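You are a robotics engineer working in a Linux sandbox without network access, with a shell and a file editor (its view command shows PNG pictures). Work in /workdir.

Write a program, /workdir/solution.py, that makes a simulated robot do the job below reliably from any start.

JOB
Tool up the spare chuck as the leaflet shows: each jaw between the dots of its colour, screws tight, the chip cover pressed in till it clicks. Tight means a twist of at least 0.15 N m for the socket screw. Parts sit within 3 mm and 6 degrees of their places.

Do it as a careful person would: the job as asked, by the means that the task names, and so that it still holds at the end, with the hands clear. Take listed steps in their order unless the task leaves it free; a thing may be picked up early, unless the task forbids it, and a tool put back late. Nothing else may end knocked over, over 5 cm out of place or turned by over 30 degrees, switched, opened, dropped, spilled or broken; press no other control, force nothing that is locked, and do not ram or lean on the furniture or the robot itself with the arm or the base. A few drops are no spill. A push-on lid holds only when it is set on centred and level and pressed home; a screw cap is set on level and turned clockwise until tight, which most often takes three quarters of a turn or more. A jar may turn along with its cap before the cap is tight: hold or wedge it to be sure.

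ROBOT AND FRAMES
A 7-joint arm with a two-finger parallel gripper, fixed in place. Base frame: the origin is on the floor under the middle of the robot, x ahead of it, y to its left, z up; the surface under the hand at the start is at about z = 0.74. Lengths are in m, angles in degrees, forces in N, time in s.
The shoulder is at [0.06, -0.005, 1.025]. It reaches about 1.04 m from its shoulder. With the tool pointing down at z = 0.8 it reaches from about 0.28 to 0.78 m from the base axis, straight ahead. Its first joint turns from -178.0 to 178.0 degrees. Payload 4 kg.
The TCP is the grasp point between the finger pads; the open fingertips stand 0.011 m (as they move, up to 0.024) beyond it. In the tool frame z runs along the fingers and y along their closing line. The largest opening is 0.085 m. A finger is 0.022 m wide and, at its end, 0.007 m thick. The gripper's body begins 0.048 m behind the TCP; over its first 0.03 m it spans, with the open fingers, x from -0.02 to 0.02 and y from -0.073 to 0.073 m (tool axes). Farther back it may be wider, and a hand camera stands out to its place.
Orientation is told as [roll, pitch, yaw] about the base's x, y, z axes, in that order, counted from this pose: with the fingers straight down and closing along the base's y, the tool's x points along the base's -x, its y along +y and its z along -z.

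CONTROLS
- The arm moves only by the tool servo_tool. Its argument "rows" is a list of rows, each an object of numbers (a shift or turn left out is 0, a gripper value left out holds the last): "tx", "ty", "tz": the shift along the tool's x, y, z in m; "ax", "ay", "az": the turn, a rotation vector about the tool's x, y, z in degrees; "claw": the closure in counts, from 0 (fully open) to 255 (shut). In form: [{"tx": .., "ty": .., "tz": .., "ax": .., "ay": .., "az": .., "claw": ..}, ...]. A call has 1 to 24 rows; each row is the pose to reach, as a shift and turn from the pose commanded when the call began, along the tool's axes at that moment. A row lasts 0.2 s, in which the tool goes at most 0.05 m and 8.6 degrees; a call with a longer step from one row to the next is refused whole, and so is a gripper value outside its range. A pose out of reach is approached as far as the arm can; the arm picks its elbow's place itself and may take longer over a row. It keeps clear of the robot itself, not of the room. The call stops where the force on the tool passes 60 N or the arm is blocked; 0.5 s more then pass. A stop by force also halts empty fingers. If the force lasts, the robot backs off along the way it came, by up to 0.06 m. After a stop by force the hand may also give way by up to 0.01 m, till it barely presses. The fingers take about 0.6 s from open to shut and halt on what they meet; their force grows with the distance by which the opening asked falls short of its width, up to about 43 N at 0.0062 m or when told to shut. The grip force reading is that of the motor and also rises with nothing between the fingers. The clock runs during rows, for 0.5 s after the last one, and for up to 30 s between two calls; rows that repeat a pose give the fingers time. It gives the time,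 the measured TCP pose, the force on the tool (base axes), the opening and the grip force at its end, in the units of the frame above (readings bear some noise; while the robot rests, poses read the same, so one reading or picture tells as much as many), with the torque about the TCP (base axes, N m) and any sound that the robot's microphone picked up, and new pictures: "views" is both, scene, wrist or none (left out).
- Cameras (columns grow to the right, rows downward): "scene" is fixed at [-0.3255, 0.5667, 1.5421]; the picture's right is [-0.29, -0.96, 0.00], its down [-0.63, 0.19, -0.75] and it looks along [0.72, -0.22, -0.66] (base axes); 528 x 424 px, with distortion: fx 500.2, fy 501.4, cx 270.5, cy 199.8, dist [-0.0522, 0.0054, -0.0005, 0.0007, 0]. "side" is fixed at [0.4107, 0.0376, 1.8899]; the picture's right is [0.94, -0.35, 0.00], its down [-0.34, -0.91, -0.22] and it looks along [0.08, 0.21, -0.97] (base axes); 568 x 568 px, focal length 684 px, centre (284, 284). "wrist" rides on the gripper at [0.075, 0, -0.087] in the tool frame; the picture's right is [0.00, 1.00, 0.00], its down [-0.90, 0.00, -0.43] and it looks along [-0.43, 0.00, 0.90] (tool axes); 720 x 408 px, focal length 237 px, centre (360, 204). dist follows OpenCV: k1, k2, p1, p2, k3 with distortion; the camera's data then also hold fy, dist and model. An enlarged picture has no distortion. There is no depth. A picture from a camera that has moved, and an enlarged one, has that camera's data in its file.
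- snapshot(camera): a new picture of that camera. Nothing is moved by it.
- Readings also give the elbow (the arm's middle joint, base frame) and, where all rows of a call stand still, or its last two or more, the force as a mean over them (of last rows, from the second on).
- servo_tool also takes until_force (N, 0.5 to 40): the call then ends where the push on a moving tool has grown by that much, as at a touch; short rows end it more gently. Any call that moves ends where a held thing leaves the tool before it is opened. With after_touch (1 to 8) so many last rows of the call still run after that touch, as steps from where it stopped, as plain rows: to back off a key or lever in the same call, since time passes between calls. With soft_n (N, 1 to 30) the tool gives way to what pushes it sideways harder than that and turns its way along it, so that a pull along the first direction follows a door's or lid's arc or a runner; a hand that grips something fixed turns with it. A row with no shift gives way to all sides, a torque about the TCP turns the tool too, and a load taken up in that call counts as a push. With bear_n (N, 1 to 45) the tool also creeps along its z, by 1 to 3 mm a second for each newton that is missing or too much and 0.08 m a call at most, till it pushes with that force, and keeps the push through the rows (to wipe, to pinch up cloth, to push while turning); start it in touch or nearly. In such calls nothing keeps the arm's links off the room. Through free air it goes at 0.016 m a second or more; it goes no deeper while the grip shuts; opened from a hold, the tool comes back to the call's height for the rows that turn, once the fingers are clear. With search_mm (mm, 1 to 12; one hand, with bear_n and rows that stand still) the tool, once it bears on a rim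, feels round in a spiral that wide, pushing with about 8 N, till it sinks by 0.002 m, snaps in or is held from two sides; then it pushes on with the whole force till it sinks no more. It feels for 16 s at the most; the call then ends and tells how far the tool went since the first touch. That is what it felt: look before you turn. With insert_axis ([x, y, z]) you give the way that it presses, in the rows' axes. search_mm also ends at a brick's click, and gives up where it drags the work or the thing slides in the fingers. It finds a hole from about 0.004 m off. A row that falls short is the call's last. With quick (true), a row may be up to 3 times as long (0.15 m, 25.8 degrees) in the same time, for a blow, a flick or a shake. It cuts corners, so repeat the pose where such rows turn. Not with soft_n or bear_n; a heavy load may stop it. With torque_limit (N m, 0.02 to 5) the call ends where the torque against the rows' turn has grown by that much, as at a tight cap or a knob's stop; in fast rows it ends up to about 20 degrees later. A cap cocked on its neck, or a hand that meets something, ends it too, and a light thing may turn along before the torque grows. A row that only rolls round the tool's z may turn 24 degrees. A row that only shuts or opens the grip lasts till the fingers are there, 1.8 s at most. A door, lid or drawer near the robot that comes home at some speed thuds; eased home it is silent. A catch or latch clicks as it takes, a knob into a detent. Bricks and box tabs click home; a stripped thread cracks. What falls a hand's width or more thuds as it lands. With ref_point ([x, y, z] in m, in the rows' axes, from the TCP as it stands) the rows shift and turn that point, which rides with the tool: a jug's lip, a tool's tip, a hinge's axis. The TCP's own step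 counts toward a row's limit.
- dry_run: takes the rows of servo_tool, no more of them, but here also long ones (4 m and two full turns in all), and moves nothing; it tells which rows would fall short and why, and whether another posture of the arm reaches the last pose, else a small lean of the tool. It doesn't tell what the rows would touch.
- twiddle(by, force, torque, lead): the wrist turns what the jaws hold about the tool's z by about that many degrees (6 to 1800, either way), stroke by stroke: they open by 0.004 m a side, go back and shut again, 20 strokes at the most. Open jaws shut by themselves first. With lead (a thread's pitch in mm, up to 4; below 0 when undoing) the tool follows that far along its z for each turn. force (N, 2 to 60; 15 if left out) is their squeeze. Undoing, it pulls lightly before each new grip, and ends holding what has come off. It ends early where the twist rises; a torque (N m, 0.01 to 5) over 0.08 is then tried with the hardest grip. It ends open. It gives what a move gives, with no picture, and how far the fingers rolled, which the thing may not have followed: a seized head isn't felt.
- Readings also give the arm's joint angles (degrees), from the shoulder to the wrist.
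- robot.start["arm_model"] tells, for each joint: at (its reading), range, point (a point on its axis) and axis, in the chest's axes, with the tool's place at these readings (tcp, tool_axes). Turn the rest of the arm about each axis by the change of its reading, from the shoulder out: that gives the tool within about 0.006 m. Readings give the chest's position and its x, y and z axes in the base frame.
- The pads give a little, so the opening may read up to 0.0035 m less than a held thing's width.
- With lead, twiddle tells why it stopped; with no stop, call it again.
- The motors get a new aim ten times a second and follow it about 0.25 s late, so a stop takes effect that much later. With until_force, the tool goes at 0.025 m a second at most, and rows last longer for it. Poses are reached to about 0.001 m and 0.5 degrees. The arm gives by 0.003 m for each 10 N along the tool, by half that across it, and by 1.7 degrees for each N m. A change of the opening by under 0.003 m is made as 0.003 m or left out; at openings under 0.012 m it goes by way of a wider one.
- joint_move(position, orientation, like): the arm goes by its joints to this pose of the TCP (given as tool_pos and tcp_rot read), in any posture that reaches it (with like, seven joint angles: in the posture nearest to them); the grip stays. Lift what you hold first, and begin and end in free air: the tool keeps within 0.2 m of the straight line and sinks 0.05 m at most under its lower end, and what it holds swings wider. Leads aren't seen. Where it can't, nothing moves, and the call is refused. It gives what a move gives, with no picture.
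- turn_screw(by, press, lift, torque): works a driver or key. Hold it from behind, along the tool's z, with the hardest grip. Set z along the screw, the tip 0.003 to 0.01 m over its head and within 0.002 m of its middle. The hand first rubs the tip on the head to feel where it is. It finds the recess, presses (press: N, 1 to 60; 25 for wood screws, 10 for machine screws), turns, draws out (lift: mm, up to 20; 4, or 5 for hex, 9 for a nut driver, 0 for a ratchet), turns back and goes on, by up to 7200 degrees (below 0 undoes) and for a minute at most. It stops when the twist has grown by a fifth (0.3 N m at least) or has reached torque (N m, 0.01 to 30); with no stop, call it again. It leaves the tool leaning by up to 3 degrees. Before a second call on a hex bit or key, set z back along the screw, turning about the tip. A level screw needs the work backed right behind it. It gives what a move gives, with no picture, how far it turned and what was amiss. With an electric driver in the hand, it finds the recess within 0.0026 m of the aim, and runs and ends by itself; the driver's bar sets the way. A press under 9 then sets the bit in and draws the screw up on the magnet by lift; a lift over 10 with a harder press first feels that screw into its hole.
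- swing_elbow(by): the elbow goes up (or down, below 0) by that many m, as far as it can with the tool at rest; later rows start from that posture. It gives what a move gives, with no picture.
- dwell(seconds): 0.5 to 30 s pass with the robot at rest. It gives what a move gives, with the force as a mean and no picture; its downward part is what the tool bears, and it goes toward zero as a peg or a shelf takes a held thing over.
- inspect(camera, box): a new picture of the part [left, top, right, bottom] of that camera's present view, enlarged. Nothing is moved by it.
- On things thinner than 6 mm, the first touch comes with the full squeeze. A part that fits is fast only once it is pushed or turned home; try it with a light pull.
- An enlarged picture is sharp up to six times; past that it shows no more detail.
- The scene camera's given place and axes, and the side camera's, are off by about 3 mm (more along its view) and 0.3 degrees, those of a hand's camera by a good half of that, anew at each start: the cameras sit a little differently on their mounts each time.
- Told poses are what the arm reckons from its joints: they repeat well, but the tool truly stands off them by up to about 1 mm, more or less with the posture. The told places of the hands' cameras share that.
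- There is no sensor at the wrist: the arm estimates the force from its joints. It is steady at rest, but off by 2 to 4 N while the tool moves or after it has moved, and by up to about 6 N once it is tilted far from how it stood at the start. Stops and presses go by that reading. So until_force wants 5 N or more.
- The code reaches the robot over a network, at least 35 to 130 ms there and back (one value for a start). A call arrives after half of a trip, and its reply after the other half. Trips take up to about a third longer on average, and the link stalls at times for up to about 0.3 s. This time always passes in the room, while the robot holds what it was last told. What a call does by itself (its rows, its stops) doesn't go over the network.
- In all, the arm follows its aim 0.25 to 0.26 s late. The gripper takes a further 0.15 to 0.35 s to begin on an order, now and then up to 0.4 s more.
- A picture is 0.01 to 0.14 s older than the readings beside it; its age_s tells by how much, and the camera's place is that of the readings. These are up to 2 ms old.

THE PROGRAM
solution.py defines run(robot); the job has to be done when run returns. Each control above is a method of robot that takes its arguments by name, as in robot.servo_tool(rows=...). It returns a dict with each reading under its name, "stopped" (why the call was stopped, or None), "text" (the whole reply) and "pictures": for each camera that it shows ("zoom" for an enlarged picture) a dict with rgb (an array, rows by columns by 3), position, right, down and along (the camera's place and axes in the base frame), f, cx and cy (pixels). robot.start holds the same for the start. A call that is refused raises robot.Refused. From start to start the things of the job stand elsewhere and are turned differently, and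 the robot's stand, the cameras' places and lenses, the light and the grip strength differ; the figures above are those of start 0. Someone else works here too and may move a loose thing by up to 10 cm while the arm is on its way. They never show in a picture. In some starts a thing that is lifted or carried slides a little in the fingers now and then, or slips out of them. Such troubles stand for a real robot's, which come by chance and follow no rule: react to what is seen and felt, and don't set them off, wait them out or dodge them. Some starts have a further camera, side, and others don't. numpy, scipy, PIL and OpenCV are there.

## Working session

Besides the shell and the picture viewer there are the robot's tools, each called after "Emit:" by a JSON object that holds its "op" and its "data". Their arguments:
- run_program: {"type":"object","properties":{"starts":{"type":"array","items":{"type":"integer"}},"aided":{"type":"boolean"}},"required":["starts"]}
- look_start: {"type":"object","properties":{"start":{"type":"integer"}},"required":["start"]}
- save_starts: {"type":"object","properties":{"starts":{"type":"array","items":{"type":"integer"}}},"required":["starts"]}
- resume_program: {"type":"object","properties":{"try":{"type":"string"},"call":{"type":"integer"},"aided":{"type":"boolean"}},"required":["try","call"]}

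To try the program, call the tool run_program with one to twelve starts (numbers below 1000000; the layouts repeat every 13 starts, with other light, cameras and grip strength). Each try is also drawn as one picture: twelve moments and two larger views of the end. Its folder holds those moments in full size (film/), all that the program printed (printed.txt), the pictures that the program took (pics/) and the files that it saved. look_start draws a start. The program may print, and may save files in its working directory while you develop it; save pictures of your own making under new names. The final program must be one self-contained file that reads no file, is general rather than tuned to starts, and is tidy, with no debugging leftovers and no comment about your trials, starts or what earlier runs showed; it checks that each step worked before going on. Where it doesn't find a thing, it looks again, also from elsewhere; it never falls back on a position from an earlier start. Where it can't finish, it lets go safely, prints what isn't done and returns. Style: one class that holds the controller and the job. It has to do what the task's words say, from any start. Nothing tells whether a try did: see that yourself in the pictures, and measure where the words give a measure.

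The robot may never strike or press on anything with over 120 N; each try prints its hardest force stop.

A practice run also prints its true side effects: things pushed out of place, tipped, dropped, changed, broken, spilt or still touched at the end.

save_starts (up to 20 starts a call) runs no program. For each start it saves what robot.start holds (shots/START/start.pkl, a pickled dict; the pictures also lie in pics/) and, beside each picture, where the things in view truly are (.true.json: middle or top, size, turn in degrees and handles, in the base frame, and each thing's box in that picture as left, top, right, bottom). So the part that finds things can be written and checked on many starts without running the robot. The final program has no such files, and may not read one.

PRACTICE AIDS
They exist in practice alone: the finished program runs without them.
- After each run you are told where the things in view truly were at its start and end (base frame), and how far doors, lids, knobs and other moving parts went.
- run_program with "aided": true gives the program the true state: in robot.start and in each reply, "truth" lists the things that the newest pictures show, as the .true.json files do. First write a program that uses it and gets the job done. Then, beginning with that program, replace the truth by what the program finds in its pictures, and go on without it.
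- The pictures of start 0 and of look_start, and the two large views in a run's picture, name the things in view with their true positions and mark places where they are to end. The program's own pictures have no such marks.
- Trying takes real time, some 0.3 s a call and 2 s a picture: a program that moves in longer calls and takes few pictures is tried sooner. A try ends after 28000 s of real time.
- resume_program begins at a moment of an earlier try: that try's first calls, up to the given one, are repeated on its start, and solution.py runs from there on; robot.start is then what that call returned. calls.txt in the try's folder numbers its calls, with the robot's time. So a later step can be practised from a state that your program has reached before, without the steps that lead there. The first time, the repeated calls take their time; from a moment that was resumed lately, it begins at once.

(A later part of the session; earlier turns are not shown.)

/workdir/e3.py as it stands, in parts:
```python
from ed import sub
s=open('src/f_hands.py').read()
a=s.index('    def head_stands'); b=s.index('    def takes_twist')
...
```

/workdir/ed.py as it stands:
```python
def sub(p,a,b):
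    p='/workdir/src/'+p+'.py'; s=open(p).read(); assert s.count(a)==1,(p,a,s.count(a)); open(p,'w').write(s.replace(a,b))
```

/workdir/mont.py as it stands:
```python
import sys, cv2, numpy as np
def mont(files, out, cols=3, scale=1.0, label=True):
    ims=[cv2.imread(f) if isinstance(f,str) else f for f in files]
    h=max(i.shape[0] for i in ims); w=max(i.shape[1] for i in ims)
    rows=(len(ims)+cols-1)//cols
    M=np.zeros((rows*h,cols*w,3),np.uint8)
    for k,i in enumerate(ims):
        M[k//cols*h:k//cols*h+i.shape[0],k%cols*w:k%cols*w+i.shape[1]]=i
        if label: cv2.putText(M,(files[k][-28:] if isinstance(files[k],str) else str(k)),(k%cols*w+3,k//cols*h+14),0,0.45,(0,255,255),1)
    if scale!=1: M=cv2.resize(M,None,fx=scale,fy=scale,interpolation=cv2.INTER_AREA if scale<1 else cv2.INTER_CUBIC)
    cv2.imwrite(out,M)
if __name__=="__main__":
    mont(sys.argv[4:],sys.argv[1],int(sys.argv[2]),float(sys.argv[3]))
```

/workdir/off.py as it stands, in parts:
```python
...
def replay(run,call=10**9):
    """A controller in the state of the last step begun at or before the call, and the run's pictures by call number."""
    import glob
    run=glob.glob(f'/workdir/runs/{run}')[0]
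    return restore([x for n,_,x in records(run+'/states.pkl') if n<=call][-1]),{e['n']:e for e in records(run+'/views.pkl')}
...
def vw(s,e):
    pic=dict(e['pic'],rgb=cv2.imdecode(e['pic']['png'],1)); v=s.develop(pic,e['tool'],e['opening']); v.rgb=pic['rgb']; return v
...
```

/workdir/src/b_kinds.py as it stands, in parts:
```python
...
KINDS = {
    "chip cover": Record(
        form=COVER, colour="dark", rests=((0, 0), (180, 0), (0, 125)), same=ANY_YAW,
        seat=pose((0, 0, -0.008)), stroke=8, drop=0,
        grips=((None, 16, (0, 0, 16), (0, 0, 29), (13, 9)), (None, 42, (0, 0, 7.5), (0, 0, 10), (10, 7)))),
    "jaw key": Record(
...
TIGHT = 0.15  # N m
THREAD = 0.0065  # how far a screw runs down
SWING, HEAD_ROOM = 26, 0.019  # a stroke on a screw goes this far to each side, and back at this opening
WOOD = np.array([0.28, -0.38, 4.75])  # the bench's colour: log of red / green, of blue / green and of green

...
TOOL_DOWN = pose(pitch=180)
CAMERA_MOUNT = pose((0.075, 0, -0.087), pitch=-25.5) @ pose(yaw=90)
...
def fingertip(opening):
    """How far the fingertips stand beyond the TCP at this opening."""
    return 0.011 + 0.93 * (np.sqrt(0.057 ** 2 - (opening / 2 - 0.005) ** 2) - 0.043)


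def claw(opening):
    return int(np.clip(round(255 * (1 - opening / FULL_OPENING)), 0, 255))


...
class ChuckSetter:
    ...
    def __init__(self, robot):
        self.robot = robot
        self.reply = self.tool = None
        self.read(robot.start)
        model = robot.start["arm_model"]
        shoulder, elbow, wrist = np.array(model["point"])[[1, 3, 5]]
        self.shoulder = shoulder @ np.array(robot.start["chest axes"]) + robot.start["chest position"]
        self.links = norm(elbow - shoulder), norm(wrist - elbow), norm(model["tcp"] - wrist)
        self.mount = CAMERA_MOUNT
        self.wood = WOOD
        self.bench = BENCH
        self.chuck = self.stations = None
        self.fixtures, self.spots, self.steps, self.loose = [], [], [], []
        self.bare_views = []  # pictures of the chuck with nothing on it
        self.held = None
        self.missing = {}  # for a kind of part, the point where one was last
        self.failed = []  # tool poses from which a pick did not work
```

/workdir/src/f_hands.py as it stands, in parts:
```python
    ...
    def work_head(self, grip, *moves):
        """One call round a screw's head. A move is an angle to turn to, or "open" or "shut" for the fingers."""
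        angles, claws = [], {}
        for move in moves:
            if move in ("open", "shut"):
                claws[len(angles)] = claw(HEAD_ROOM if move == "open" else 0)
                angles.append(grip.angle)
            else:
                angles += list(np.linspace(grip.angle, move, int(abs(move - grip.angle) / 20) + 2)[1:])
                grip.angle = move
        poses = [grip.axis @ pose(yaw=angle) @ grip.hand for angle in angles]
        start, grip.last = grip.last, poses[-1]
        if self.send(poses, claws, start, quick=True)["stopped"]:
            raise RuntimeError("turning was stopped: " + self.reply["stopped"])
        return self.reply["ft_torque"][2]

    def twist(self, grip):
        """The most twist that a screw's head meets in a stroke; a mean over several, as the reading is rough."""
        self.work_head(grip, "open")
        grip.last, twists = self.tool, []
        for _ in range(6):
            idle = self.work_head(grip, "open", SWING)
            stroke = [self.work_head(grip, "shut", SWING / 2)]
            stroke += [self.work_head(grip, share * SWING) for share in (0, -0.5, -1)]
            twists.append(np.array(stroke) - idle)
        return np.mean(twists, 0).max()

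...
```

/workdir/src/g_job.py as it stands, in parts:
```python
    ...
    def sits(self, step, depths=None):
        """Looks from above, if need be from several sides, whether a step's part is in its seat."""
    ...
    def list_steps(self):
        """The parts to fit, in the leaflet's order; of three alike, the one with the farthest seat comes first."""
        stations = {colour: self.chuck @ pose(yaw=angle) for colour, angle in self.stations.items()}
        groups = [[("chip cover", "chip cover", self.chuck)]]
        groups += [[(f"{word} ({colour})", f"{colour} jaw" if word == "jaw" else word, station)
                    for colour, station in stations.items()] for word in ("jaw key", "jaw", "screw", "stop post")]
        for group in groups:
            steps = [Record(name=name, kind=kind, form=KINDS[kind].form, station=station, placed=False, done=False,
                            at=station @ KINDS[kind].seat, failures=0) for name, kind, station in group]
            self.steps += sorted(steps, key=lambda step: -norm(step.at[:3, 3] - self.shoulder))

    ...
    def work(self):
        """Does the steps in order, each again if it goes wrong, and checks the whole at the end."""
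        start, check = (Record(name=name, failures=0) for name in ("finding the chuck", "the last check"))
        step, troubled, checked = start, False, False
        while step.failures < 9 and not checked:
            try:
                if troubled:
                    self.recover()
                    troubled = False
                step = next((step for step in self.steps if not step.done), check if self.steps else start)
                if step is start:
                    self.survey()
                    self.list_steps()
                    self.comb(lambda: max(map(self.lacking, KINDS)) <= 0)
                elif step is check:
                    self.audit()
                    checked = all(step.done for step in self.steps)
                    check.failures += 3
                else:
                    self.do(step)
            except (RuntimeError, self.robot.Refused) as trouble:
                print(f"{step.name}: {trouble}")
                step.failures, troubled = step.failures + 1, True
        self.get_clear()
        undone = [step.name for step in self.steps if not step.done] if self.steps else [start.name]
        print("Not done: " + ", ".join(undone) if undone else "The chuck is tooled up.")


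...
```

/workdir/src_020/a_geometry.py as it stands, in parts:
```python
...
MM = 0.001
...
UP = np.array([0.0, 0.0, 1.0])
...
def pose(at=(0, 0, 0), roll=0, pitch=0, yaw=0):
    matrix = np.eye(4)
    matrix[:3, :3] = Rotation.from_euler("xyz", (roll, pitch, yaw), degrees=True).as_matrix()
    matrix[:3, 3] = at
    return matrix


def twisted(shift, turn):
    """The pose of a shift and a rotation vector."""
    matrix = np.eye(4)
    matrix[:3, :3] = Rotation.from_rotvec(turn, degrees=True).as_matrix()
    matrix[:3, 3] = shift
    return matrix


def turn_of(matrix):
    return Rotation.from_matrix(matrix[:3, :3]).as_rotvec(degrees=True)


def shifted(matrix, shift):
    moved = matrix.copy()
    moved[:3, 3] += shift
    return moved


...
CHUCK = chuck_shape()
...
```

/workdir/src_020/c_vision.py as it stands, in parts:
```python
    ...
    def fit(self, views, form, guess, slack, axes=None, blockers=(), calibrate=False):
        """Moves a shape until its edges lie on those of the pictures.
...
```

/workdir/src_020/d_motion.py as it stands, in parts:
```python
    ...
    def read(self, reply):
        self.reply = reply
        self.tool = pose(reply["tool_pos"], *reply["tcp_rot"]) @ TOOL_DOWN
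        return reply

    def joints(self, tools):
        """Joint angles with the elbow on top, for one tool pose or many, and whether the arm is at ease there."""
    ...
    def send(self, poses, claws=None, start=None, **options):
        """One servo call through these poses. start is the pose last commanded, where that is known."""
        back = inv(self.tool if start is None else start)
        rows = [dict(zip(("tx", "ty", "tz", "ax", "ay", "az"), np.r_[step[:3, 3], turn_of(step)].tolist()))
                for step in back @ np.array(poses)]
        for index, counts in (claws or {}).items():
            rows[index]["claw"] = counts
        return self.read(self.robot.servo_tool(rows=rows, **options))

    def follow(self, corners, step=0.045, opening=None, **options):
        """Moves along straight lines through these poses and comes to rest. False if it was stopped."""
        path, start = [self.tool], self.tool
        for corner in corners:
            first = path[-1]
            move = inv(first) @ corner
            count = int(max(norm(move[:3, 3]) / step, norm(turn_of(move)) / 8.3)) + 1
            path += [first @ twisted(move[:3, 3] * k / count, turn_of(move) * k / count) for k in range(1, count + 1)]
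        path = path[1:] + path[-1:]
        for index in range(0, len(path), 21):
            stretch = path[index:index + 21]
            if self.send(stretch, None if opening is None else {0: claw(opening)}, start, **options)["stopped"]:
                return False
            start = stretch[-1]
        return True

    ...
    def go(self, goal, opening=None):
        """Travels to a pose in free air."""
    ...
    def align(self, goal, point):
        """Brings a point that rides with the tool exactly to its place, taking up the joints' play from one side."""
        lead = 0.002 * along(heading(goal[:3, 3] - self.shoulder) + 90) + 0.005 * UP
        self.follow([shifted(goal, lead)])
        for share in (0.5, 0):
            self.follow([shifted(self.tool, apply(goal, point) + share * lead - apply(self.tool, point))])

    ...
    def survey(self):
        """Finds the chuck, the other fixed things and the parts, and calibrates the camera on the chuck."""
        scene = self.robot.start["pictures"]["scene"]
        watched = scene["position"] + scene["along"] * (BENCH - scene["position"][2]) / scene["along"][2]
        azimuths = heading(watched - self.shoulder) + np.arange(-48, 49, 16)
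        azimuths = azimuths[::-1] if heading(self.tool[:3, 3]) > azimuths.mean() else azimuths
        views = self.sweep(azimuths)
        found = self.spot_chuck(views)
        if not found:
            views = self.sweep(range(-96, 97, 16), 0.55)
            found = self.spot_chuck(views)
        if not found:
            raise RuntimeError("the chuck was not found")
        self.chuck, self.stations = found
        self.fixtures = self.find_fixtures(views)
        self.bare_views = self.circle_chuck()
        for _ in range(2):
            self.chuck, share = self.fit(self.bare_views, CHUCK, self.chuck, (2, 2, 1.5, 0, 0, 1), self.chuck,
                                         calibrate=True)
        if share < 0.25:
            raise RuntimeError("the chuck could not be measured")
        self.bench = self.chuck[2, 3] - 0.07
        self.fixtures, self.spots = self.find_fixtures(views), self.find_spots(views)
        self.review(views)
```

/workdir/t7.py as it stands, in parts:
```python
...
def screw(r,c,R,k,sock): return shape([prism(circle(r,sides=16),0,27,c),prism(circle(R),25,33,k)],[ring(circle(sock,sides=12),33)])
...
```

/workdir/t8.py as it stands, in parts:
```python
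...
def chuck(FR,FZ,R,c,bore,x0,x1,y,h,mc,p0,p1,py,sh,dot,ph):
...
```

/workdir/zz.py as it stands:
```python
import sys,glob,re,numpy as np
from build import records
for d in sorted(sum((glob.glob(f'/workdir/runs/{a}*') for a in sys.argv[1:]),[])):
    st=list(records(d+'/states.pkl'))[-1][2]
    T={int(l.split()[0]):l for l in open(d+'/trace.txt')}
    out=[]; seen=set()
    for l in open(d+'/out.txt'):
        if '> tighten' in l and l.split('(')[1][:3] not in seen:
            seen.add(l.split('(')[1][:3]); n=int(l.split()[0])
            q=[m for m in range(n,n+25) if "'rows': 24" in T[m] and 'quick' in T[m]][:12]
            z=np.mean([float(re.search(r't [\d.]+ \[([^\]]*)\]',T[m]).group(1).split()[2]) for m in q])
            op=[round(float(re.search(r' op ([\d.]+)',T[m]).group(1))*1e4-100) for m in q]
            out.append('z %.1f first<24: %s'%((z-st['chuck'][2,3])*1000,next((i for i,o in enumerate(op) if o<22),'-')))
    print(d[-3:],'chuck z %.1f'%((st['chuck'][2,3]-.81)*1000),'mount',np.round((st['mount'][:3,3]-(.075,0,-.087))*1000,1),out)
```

```bash
cd /workdir && cat off.py; cat ed.py; cat fails.py; ls runs | tail -40; df -h /workdir | tail -1; python3 zz.py 026 020
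```

```text
import pickle,sys,time,numpy as np,cv2
from mont import mont
np.set_printoptions(precision=3,suppress=True,linewidth=200)
def load(files='a_geometry b_kinds c_vision d_motion e_plan f_hands g_job'):
    g={}; exec(compile(''.join(open(f'/workdir/src/{f}.py').read() for f in files.split()),'prog','exec'),g); return g
globals().update(load())
def blank():
    s=ChuckSetter.__new__(ChuckSetter); s.mount=CAMERA_MOUNT; s.wood=np.array([.28,-.38,4.75]); s.bench=BENCH; s.chuck=None; s.fixtures=[]; s.steps=[]; s.loose=[]; s.shoulder=np.array([.06,0,1.025]); return s
def viewof(s,e,opening=.085):
    T=np.eye(4); T[:3,:3]=e['R']; T[:3,3]=e['p']; v=s.develop(e['pic'],T,opening); v.rgb=e['pic']['rgb']; return v
def overlay(s,v,things,blockers=(),k=1):
    im=cv2.resize(v.rgb[...,::-1],None,fx=k,fy=k,interpolation=cv2.INTER_CUBIC).copy()
    for f,at in things:
        for u,w in (s.project(v,s.outline(v,f,at,blockers)[0])+.5)*k-.5: cv2.circle(im,(int(u*16),int(w*16)),12,(0,255,0),-1,cv2.LINE_AA,4)
    return im
NAME={'jaw key':'jaw key','top jaw':'jaw','stop post':'stop post','socket screw':'screw','chip cover':'chip cover'}
from build import records
S0=pickle.load(open('/workdir/shots/0/start.pkl','rb'))
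class R0: start=S0
def replay(run,call=10**9):
    """A controller in the state of the last step begun at or before the call, and the run's pictures by call number."""
    import glob
    run=glob.glob(f'/workdir/runs/{run}')[0]
    return restore([x for n,_,x in records(run+'/states.pkl') if n<=call][-1]),{e['n']:e for e in records(run+'/views.pkl')}
def restore(d):
    s=ChuckSetter(R0); d=dict(d)
    un=lambda p: None if p is None else Record(**dict(p,form=globals()[p['form']]))
    for k in ('steps','loose'): d[k]=[un(p) for p in d[k]]
    d['held']=un(d['held']); d['fixtures']=[(globals()[f],at) for f,at in d['fixtures']]; vars(s).update(d)
    return s
def vw(s,e):
    pic=dict(e['pic'],rgb=cv2.imdecode(e['pic']['png'],1)); v=s.develop(pic,e['tool'],e['opening']); v.rgb=pic['rgb']; return v
PAL=dict(red=(0,0,255),orange=(0,128,255),blue=(255,0,0),yellow=(0,255,255),dark=(60,0,60),grey=(200,200,200),wood=(40,80,120),paper=(255,255,255))
def masks(v):
    im=np.zeros_like(v.rgb); im[:]=(0,90,0)
    for c in ('wood','paper','grey','dark','red','orange','blue','yellow'): im[v.colours[c]]=PAL[c]
    return im
def show(ps): return [(p.kind,middle(p).round(4).tolist(),round(lean(p.at)),round(p.match,2),round(p.share,2)) for p in ps]
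def sub(p,a,b):
    p='/workdir/src/'+p+'.py'; s=open(p).read(); assert s.count(a)==1,(p,a,s.count(a)); open(p,'w').write(s.replace(a,b))
import sys,glob,re
for d in sorted(glob.glob(f'/workdir/runs/{sys.argv[1]}*'),key=lambda d:int(d.split('start')[1].split('_')[0])):
    try: L=open(d+'/out.txt').read().split('\n')
    except FileNotFoundError: continue
    out=[]; last=None
    for l in L:
        if l[:4].strip().isdigit(): last=l[:4].strip()
        elif l and not l.startswith((' ','Trace')):
            if out and out[-1][1]==l[:90]: out[-1][0]+=','+last
            else: out.append([last,l[:90]])
    T=open(d+'/trace.txt').read()
    print(d.split('/')[-1],'searches',[l.split()[0] for l in T.split('\n') if 'search_mm' in l])
    for n,l in out: print('    ',n,l)
017_start2
017_start3
017_start4
017_start5
017_start6
017_start7
017_start8
017_start9
018_start4
019_start4
020_start200
020_start201
020_start202
020_start203
020_start204
020_start205
020_start206
020_start207
020_start208
020_start209
020_start210
020_start211
021_start203
022_start211
023_start211
024_start211
025_start211
026_start300
026_start301
026_start302
026_start303
026_start304
026_start305
026_start306
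026_start307
026_start308
026_start309
026_start310
026_start311
027_start305
/dev/vda        252G  8.2G   73G  11% /
200 chuck z 0.9 mount [-0.8 -0.3  1.7] ['z 53.7 first<24: 8', 'z 53.3 first<24: 9', 'z 53.3 first<24: -']
201 chuck z -0.5 mount [-0.4  1.2 -0.8] ['z 54.3 first<24: -', 'z 52.9 first<24: -', 'z 53.3 first<24: 10']
202 chuck z -1.3 mount [ 2.2  1.  -2.1] ['z 53.5 first<24: -', 'z 53.5 first<24: -', 'z 54.2 first<24: 10']
203 chuck z -1.2 mount [ 1.7 -1.  -2.2] ['z 53.5 first<24: -', 'z 53.4 first<24: -']
204 chuck z 0.3 mount [ 0.6  0.9 -0.4] ['z 53.9 first<24: 7', 'z 53.4 first<24: -', 'z 53.7 first<24: 10']
205 chuck z 1.5 mount [ 1.8 -0.1  1.8] ['z 53.1 first<24: 9', 'z 53.4 first<24: 9', 'z 53.4 first<24: 8']
206 chuck z -0.1 mount [-0.8  2.   0.2] ['z 53.5 first<24: -', 'z 54.0 first<24: -', 'z 53.7 first<24: 10']
207 chuck z 0.2 mount [-0.3 -1.3  1. ] ['z 53.9 first<24: 10', 'z 53.6 first<24: 10', 'z 53.5 first<24: -']
208 chuck z -1.0 mount [ 0.8 -0.8 -1.8] ['z 53.5 first<24: -', 'z 53.7 first<24: -', 'z 53.6 first<24: -']
209 chuck z -0.5 mount [ 0.8 -1.4 -1. ] ['z 53.7 first<24: 9', 'z 52.9 first<24: -', 'z 53.4 first<24: -']
210 chuck z 0.5 mount [-0.   1.6  1.3] ['z 54.2 first<24: 6', 'z 53.3 first<24: 10', 'z 54.2 first<24: 7']
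211 chuck z 1.2 mount [-3.   2.8  2.1] ['z 53.5 first<24: 8', 'z 53.3 first<24: 7', 'z 53.8 first<24: 8']
300 chuck z -0.2 mount [-1.1 -1.5 -0.1] ['z 53.4 first<24: 11', 'z 53.4 first<24: 11', 'z 53.7 first<24: 10']
301 chuck z 0.5 mount [1.3 0.8 0.2] ['z 54.5 first<24: 8', 'z 54.0 first<24: 8', 'z 54.1 first<24: 8']
302 chuck z 1.2 mount [-2.2  0.6  1.6] ['z 53.8 first<24: 9', 'z 54.1 first<24: 6', 'z 53.9 first<24: 7']
303 chuck z -1.7 mount [ 2.5  0.3 -2.8] ['z 53.9 first<24: -', 'z 53.9 first<24: -', 'z 53.7 first<24: -']
304 chuck z -0.6 mount [ 1.1 -0.8 -0.1] ['z 54.3 first<24: 10', 'z 54.1 first<24: 11', 'z 54.2 first<24: -']
305 chuck z -0.9 mount [ 4.2  0.1 -2.4] ['z 54.4 first<24: 10', 'z 53.8 first<24: -', 'z 53.3 first<24: -']
306 chuck z 0.2 mount [-2.1 -0.8  0.6] ['z 53.7 first<24: 10', 'z 53.8 first<24: 10', 'z 54.7 first<24: 7']
307 chuck z 0.0 mount [ 1.6 -1.1 -0.8] ['z 53.6 first<24: 9', 'z 53.8 first<24: 9', 'z 53.9 first<24: 8']
308 chuck z -0.8 mount [ 0.1  1.7 -1.3] ['z 54.1 first<24: 10', 'z 53.5 first<24: -', 'z 53.6 first<24: -']
309 chuck z -0.2 mount [ 0.7 -2.1 -0.4] ['z 53.6 first<24: 11', 'z 54.6 first<24: 8', 'z 53.4 first<24: -']
310 chuck z -1.3 mount [ 2.3  0.5 -2. ] ['z 53.4 first<24: -', 'z 53.7 first<24: -', 'z 53.5 first<24: -']
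311 chuck z -0.5 mount [ 0.3  0.7 -0.4] ['z 54.1 first<24: 10', 'z 54.1 first<24: 10', 'z 53.1 first<24: -']
```

```bash
cd /workdir && grep TEST runs/027_start305/out.txt; tail -5 runs/027_start305/out.txt; tail -8 runs/027_start305/trace.txt | cut -c1-330; ls runs/027_start305
```

```text
 239  457.6  TEST run -173.0
 283  502.4  TEST 1 z 0.8647 [ 5. 11.  9.  7. -2. 11.] [25. 27. 30. 33. 25. 16.] -175.0
 327  547.2  TEST 1 z 0.8649 [ 4. 13. 10. -4. -5. -5.] [21. 26. 27. 33. 26. 16.] -177.0
 371  593.2  TEST 0 z 0.8624 [2. 7. 6. 2. 0. 8.] [27. 27. 27. 33. 26. 28.] -176.0
 415  638.7  TEST 2 z 0.8648 [ 8. 17. 16.  4.  0. -0.] [20. 25. 27. 33. 26. 17.] -178.0
 459  684.0  TEST 3 z 0.8669 [ 7. 20. 19.  9.  0. -2.] [20. 25. 27. 33. 27. 17.] -179.0
    ~~~~^^^^^^^^^^^^^^^^^^^^^^^^^^^^^^^^^^^^^^^^^^^^^^^^^^^^^^^^^
  File "<string>", line 27, in <module>
  File "solution.py", line 1307, in work_head
    raise RuntimeError("turning was stopped: " + self.reply["stopped"])
RuntimeError: turning was stopped: stopped in row 1: the held thing left the tool; the commanded pose is now the measured one
477 servo_tool {'rows': 1, 'quick': True} t 703.6 [ 0.5809 -0.1985  0.8674] [  -0.2   -0.2 -159.9] F [-0.2, 3.5, 0.3] Tz 0.44 op 0.0125 g 24.9   q [-49  58 -62  75  50  75   7]
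478 servo_tool {'rows': 1, 'quick': True} t 704.4 [ 0.5812 -0.199   0.8675] [  -0.1    0.  -166.9] F [1.8, 0.9, 0.5] Tz 0.49 op 0.0127 g 24.6   q [-48  57 -60  76  49  74   1]
479 servo_tool {'rows': 1, 'quick': True} t 705.3 [ 0.5813 -0.2001  0.8674] [   0.1   -0.3 -179.8] F [0.8, 1.9, 1.8] Tz 0.33 op 0.0133 g 24.6   q [-46  55 -54  75  44  72  -9]
480 servo_tool {'rows': 1, 'quick': True} t 706.2 [ 0.5807 -0.2012  0.8675] [  0.1   0.1 167. ] F [1.5, 1.7, 0.8] Tz 0.2 op 0.0127 g 24.8   q [-46  53 -51  76  42  70 -21]
481 servo_tool {'rows': 1, 'quick': True} t 707.0 [ 0.5811 -0.2026  0.8675] [  0.    0.  153.8] F [-0.3, 0.3, 1.0] Tz 0.1 op 0.0117 g 24.7   q [-45  52 -48  76  39  69 -32]
482 servo_tool {'rows': 4, 'quick': True} t 709.0 [ 0.5815 -0.1984  0.8677] [   0.1    0.  -153.7] F [1.3, 1.7, 0.6] Tz 0.27 op 0.0187 g 0.2   q [-49  58 -63  76  52  76  12]
483 servo_tool {'rows': 1, 'quick': True} t 710.2 [ 0.5803 -0.1978  0.868 ] [   0.1   -0.1 -153.5] F [-0.6, 1.3, 2.0] Tz 0.45 op 0.0117 g 24.4  mean force: [-0.14, 1.33, 1.16] q [-49  58 -63  76  52  76  13]
484 servo_tool {'rows': 1, 'quick': True} t 711.5 [ 0.5818 -0.1978  0.8697] [   0.    -0.2 -160.4] F [1.2, 1.6, 0.7] Tz 0.43 op 0.0 g 15.8 STOP stopped in row 1: the held thing left the tool; the commanded pose is now the measured one stopped in row 1: the held thing left the tool; the commanded pose is now the measured one q [-
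calls.txt
film
film.png
out.txt
pics
printed.txt
solution.py
trace.txt
```

```bash
cd /workdir && cat > z1.py <<'E'
from off import *
import glob
for d in sorted(glob.glob('runs/026*')):
    s,V=replay(d.split('/')[1]); ns=s.bare
    out=[]
    for zs in (0.5,0.25,0.12,0):
        s.mount=CAMERA_MOUNT; ch=s.chuck.copy(); ch[2,3]=.81
        views=[vw(s,V[n]) for n in ns]
        for _ in range(2): ch,share=s.fit(views,CHUCK,ch,(2,2,zs,0,0,1),ch,calibrate=True)
        out.append('z %.2f sh %.3f m %s'%((ch[2,3]-.81)*1e3,share,np.round((s.mount[:3,3]-(.075,0,-.087))*1e3,1)))
    print(d[-3:],'%.1f'%((s.chuck[2,3]-.81)*1e3),out)
E
python3 z1.py
```

```text
300 -0.2 ['z -0.03 sh 0.681 m [-1.1 -1.5 -0.2]', 'z -0.01 sh 0.682 m [-1.  -1.5 -0.3]', 'z -0.00 sh 0.680 m [-1.1 -1.5 -0.3]', 'z -0.00 sh 0.680 m [-1.  -1.5 -0.3]']
301 0.5 ['z 0.08 sh 0.670 m [1.3 0.9 0.7]', 'z 0.02 sh 0.670 m [1.3 0.8 0.7]', 'z 0.00 sh 0.672 m [1.3 0.8 0.7]', 'z -0.00 sh 0.664 m [1.3 0.8 0.7]']
302 1.2 ['z 0.20 sh 0.627 m [-2.2  0.6  2.7]', 'z 0.05 sh 0.629 m [-2.2  0.6  2.8]', 'z 0.01 sh 0.630 m [-2.2  0.6  2.8]', 'z -0.00 sh 0.613 m [-2.3  0.7  2.9]']
303 -1.7 ['z -0.27 sh 0.700 m [ 2.5  0.3 -4.1]', 'z -0.07 sh 0.693 m [ 2.5  0.3 -4.3]', 'z -0.02 sh 0.700 m [ 2.5  0.3 -4.4]', 'z -0.00 sh 0.698 m [ 2.5  0.3 -4.4]']
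304 -0.6 ['z -0.10 sh 0.690 m [ 1.1 -0.8 -0.6]', 'z -0.03 sh 0.688 m [ 1.1 -0.8 -0.7]', 'z -0.01 sh 0.692 m [ 1.1 -0.8 -0.7]', 'z -0.00 sh 0.689 m [ 1.1 -0.8 -0.7]']
305 -0.9 ['z -0.14 sh 0.654 m [ 4.2  0.  -3.1]', 'z -0.04 sh 0.646 m [ 4.2  0.1 -3.3]', 'z -0.01 sh 0.647 m [ 4.2  0.  -3.3]', 'z -0.00 sh 0.644 m [ 4.2  0.  -3.3]']
306 0.2 ['z 0.04 sh 0.635 m [-2.  -0.8  0.8]', 'z 0.01 sh 0.628 m [-2.1 -0.8  0.9]', 'z 0.00 sh 0.637 m [-2.1 -0.8  0.9]', 'z 0.00 sh 0.634 m [-2.1 -0.8  0.9]']
307 0.0 ['z 0.01 sh 0.668 m [ 1.6 -1.1 -0.8]', 'z 0.00 sh 0.660 m [ 1.7 -1.1 -0.8]', 'z 0.00 sh 0.659 m [ 1.7 -1.1 -0.8]', 'z -0.00 sh 0.661 m [ 1.7 -1.1 -0.8]']
308 -0.8 ['z -0.12 sh 0.523 m [ 0.   1.6 -1.9]', 'z -0.03 sh 0.527 m [-0.   1.6 -1.9]', 'z -0.01 sh 0.533 m [ 0.1  1.6 -2. ]', 'z -0.00 sh 0.521 m [ 0.   1.5 -2. ]']
309 -0.2 ['z -0.03 sh 0.654 m [ 0.8 -2.1 -0.6]', 'z -0.01 sh 0.659 m [ 0.8 -2.1 -0.6]', 'z -0.00 sh 0.661 m [ 0.7 -2.1 -0.6]', 'z -0.00 sh 0.660 m [ 0.7 -2.1 -0.6]']
310 -1.3 ['z -0.21 sh 0.639 m [ 2.3  0.5 -3.1]', 'z -0.06 sh 0.642 m [ 2.3  0.5 -3.3]', 'z -0.01 sh 0.639 m [ 2.3  0.5 -3.3]', 'z 0.00 sh 0.642 m [ 2.3  0.5 -3.4]']
311 -0.5 ['z -0.08 sh 0.674 m [ 0.3  0.7 -0.8]', 'z -0.02 sh 0.676 m [ 0.3  0.7 -0.9]', 'z -0.01 sh 0.671 m [ 0.3  0.7 -0.9]', 'z 0.00 sh 0.676 m [ 0.3  0.7 -0.9]']
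```

```bash
cd /workdir && sed -n '476,482p' runs/027_start305/calls.txt | cut -c1-420; cat runs/027_start305/printed.txt | tail -5
```

```text
476 702.8 s servo_tool
477 703.6 s servo_tool
478 704.4 s servo_tool
479 705.3 s servo_tool
480 706.2 s servo_tool
481 707.0 s servo_tool
482 709.0 s servo_tool
    ~~~~^^^^^^^^^^^^^^^^^^^^^^^^^^^^^^^^^^^^^^^^^^^^^^^^^^^^^^^^^
  File "<string>", line 27, in <module>
  File "solution.py", line 1307, in work_head
    raise RuntimeError("turning was stopped: " + self.reply["stopped"])
RuntimeError: turning was stopped: stopped in row 1: the held thing left the tool; the commanded pose is now the measured one
```

```bash
cd /workdir && rm -rf src_026 && cp -r src src_026 && cat > e4.py <<'E'
from ed import sub
sub('d_motion','(2, 2, 1.5, 0, 0, 1)','(2, 2, 0.5, 0, 0, 1)')
sub('d_motion','''        back = inv(self.tool if start is None else start)
        rows = [dict(zip(("tx", "ty", "tz", "ax", "ay", "az"), np.r_[step[:3, 3], turn_of(step)].tolist()))
                for step in back @ np.array(poses)]
        for index, counts in (claws or {}).items():
            rows[index]["claw"] = counts
        return self.read(self.robot.servo_tool(rows=rows, **options))
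''','''        start = self.tool if start is None else start
        steps = [np.r_[step[:3, 3].round(4), turn_of(step).round(1)] for step in inv(start) @ np.array(poses)]
        rows = [dict(zip(("tx", "ty", "tz", "ax", "ay", "az"), step.tolist())) for step in steps]
        for index, counts in (claws or {}).items():
            rows[index]["claw"] = counts
        reply = self.read(self.robot.servo_tool(rows=rows, **options))
        self.commanded = self.tool if reply["stopped"] else start @ twisted(steps[-1][:3], steps[-1][3:])
        return reply
''')
sub('d_motion','''            stretch = path[index:index + 21]
            if self.send(stretch, None if opening is None else {0: claw(opening)}, start, **options)["stopped"]:
                return False
            start = stretch[-1]
''','''            if self.send(path[index:index + 21], claws, start, **options)["stopped"]:
                return False
            start = self.commanded
''')
sub('d_motion','''        path = path[1:] + path[-1:]
''','''        path, claws = path[1:] + path[-1:], None if opening is None else {0: claw(opening)}
''')
sub('b_kinds','self.reply = self.tool = None','self.reply = self.tool = self.commanded = None')
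sub('b_kinds','''WOOD = np''','''# The tries at a screw: the fingertips' height over the jaw (mm), and by how much the twist must pass TIGHT.
TWIST_TRIES = ((3.6, 0.05), (4.0, 0.03), (4.3, 0.01), (3.0, 0), (3.7, 0), (4.6, 0))
WOOD = np''')
sub('f_hands','''        start, grip.last = grip.last, poses[-1]
        if self.send(poses, claws, start, quick=True)["stopped"]:
            raise''','''        if self.send(poses, claws, self.commanded, quick=True)["stopped"] and self.reply["opening"] > 0.005:
            raise''')
sub('f_hands','poses = [grip.axis @ pose(yaw=angle) @ grip.hand for angle in angles]','poses = [grip.axis @ pose(grip.height * MM * UP, yaw=angle) @ grip.hand for angle in angles]')
s=open('src/f_hands.py').read()
s=s[:s.index('    def twist(')]+'''    def twist(self, grip, height):
        """The most twist that a screw's head meets in a stroke; a mean over several, as the reading is rough."""
        self.work_head(grip, "open")
        grip.height, twists = height, []
        for _ in range(6):
            idle = self.work_head(grip, "open", SWING)
            stroke = [self.work_head(grip, "shut", 45 - SWING)]
            stroke += [self.work_head(grip, rest - SWING) for rest in (30, 15, 0)]
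            if self.reply["opening"] < 0.005:  # the fingers have slid off the head
                return 0.0
            twists.append(np.array(stroke) - idle)
        return np.mean(twists, 0).max()

    def tighten(self, screw):
        """Runs a screw down with the fingers, in short strokes beside the jaw's step, until it is tight."""
        grip = Record(axis=screw.station @ pose((0.066, 0, 0.028 + fingertip(0.013))), height=2.2, angle=0)
        grip.hand = min((pose((0.0045, 0, 0), yaw=yaw) @ TOOL_DOWN for yaw in (0, 180)),
                        key=lambda hand: abs(self.joints(grip.axis @ hand)[0][0, 6]))
        tool = shifted(grip.axis @ grip.hand, grip.height * MM * UP)
        self.go(shifted(tool, 0.03 * UP), HEAD_ROOM + 0.002)
        self.align(shifted(tool, 0.016 * UP), inv(grip.hand)[:3, 3])
        self.follow([shifted(self.tool, UP * (tool - self.tool)[2, 3])], 0.004, until_force=12)
        if (self.tool - tool)[2, 3] > 0.002:
            raise RuntimeError("the fingers do not get round the screw's head")
        self.commanded = tool
        for _ in range(13):
            self.work_head(grip, *["open", SWING, "shut", -SWING] * 3)
        screw.doubtful = not any(self.twist(grip, height) >= TIGHT + margin for height, margin in TWIST_TRIES)
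        self.work_head(grip, "open", 0)
        self.follow([shifted(self.tool, 0.035 * UP)], 0.015)
        if not self.sits(screw, [THREAD]):
            raise RuntimeError("the screw's head does not lie on the jaw")
'''
open('src/f_hands.py','w').write(s)
sub('g_job','''                            at=station @ KINDS[kind].seat, failures=0) for name, kind, station in group]''','''                            doubtful=False, at=station @ KINDS[kind].seat, failures=0) for name, kind, station in group]''')
sub('g_job','''        print("Not done: "''','''        undone += [f"{step.name} is in, but was not felt to be tight" for step in self.steps if step.doubtful]
        print("Not done: "''')
E
python3 e4.py && python3 build.py dev && python3 - <<'E'
from off import *
print(fingertip(0.013))
E
```

```text
1669 lines
0.024001641557890994
```

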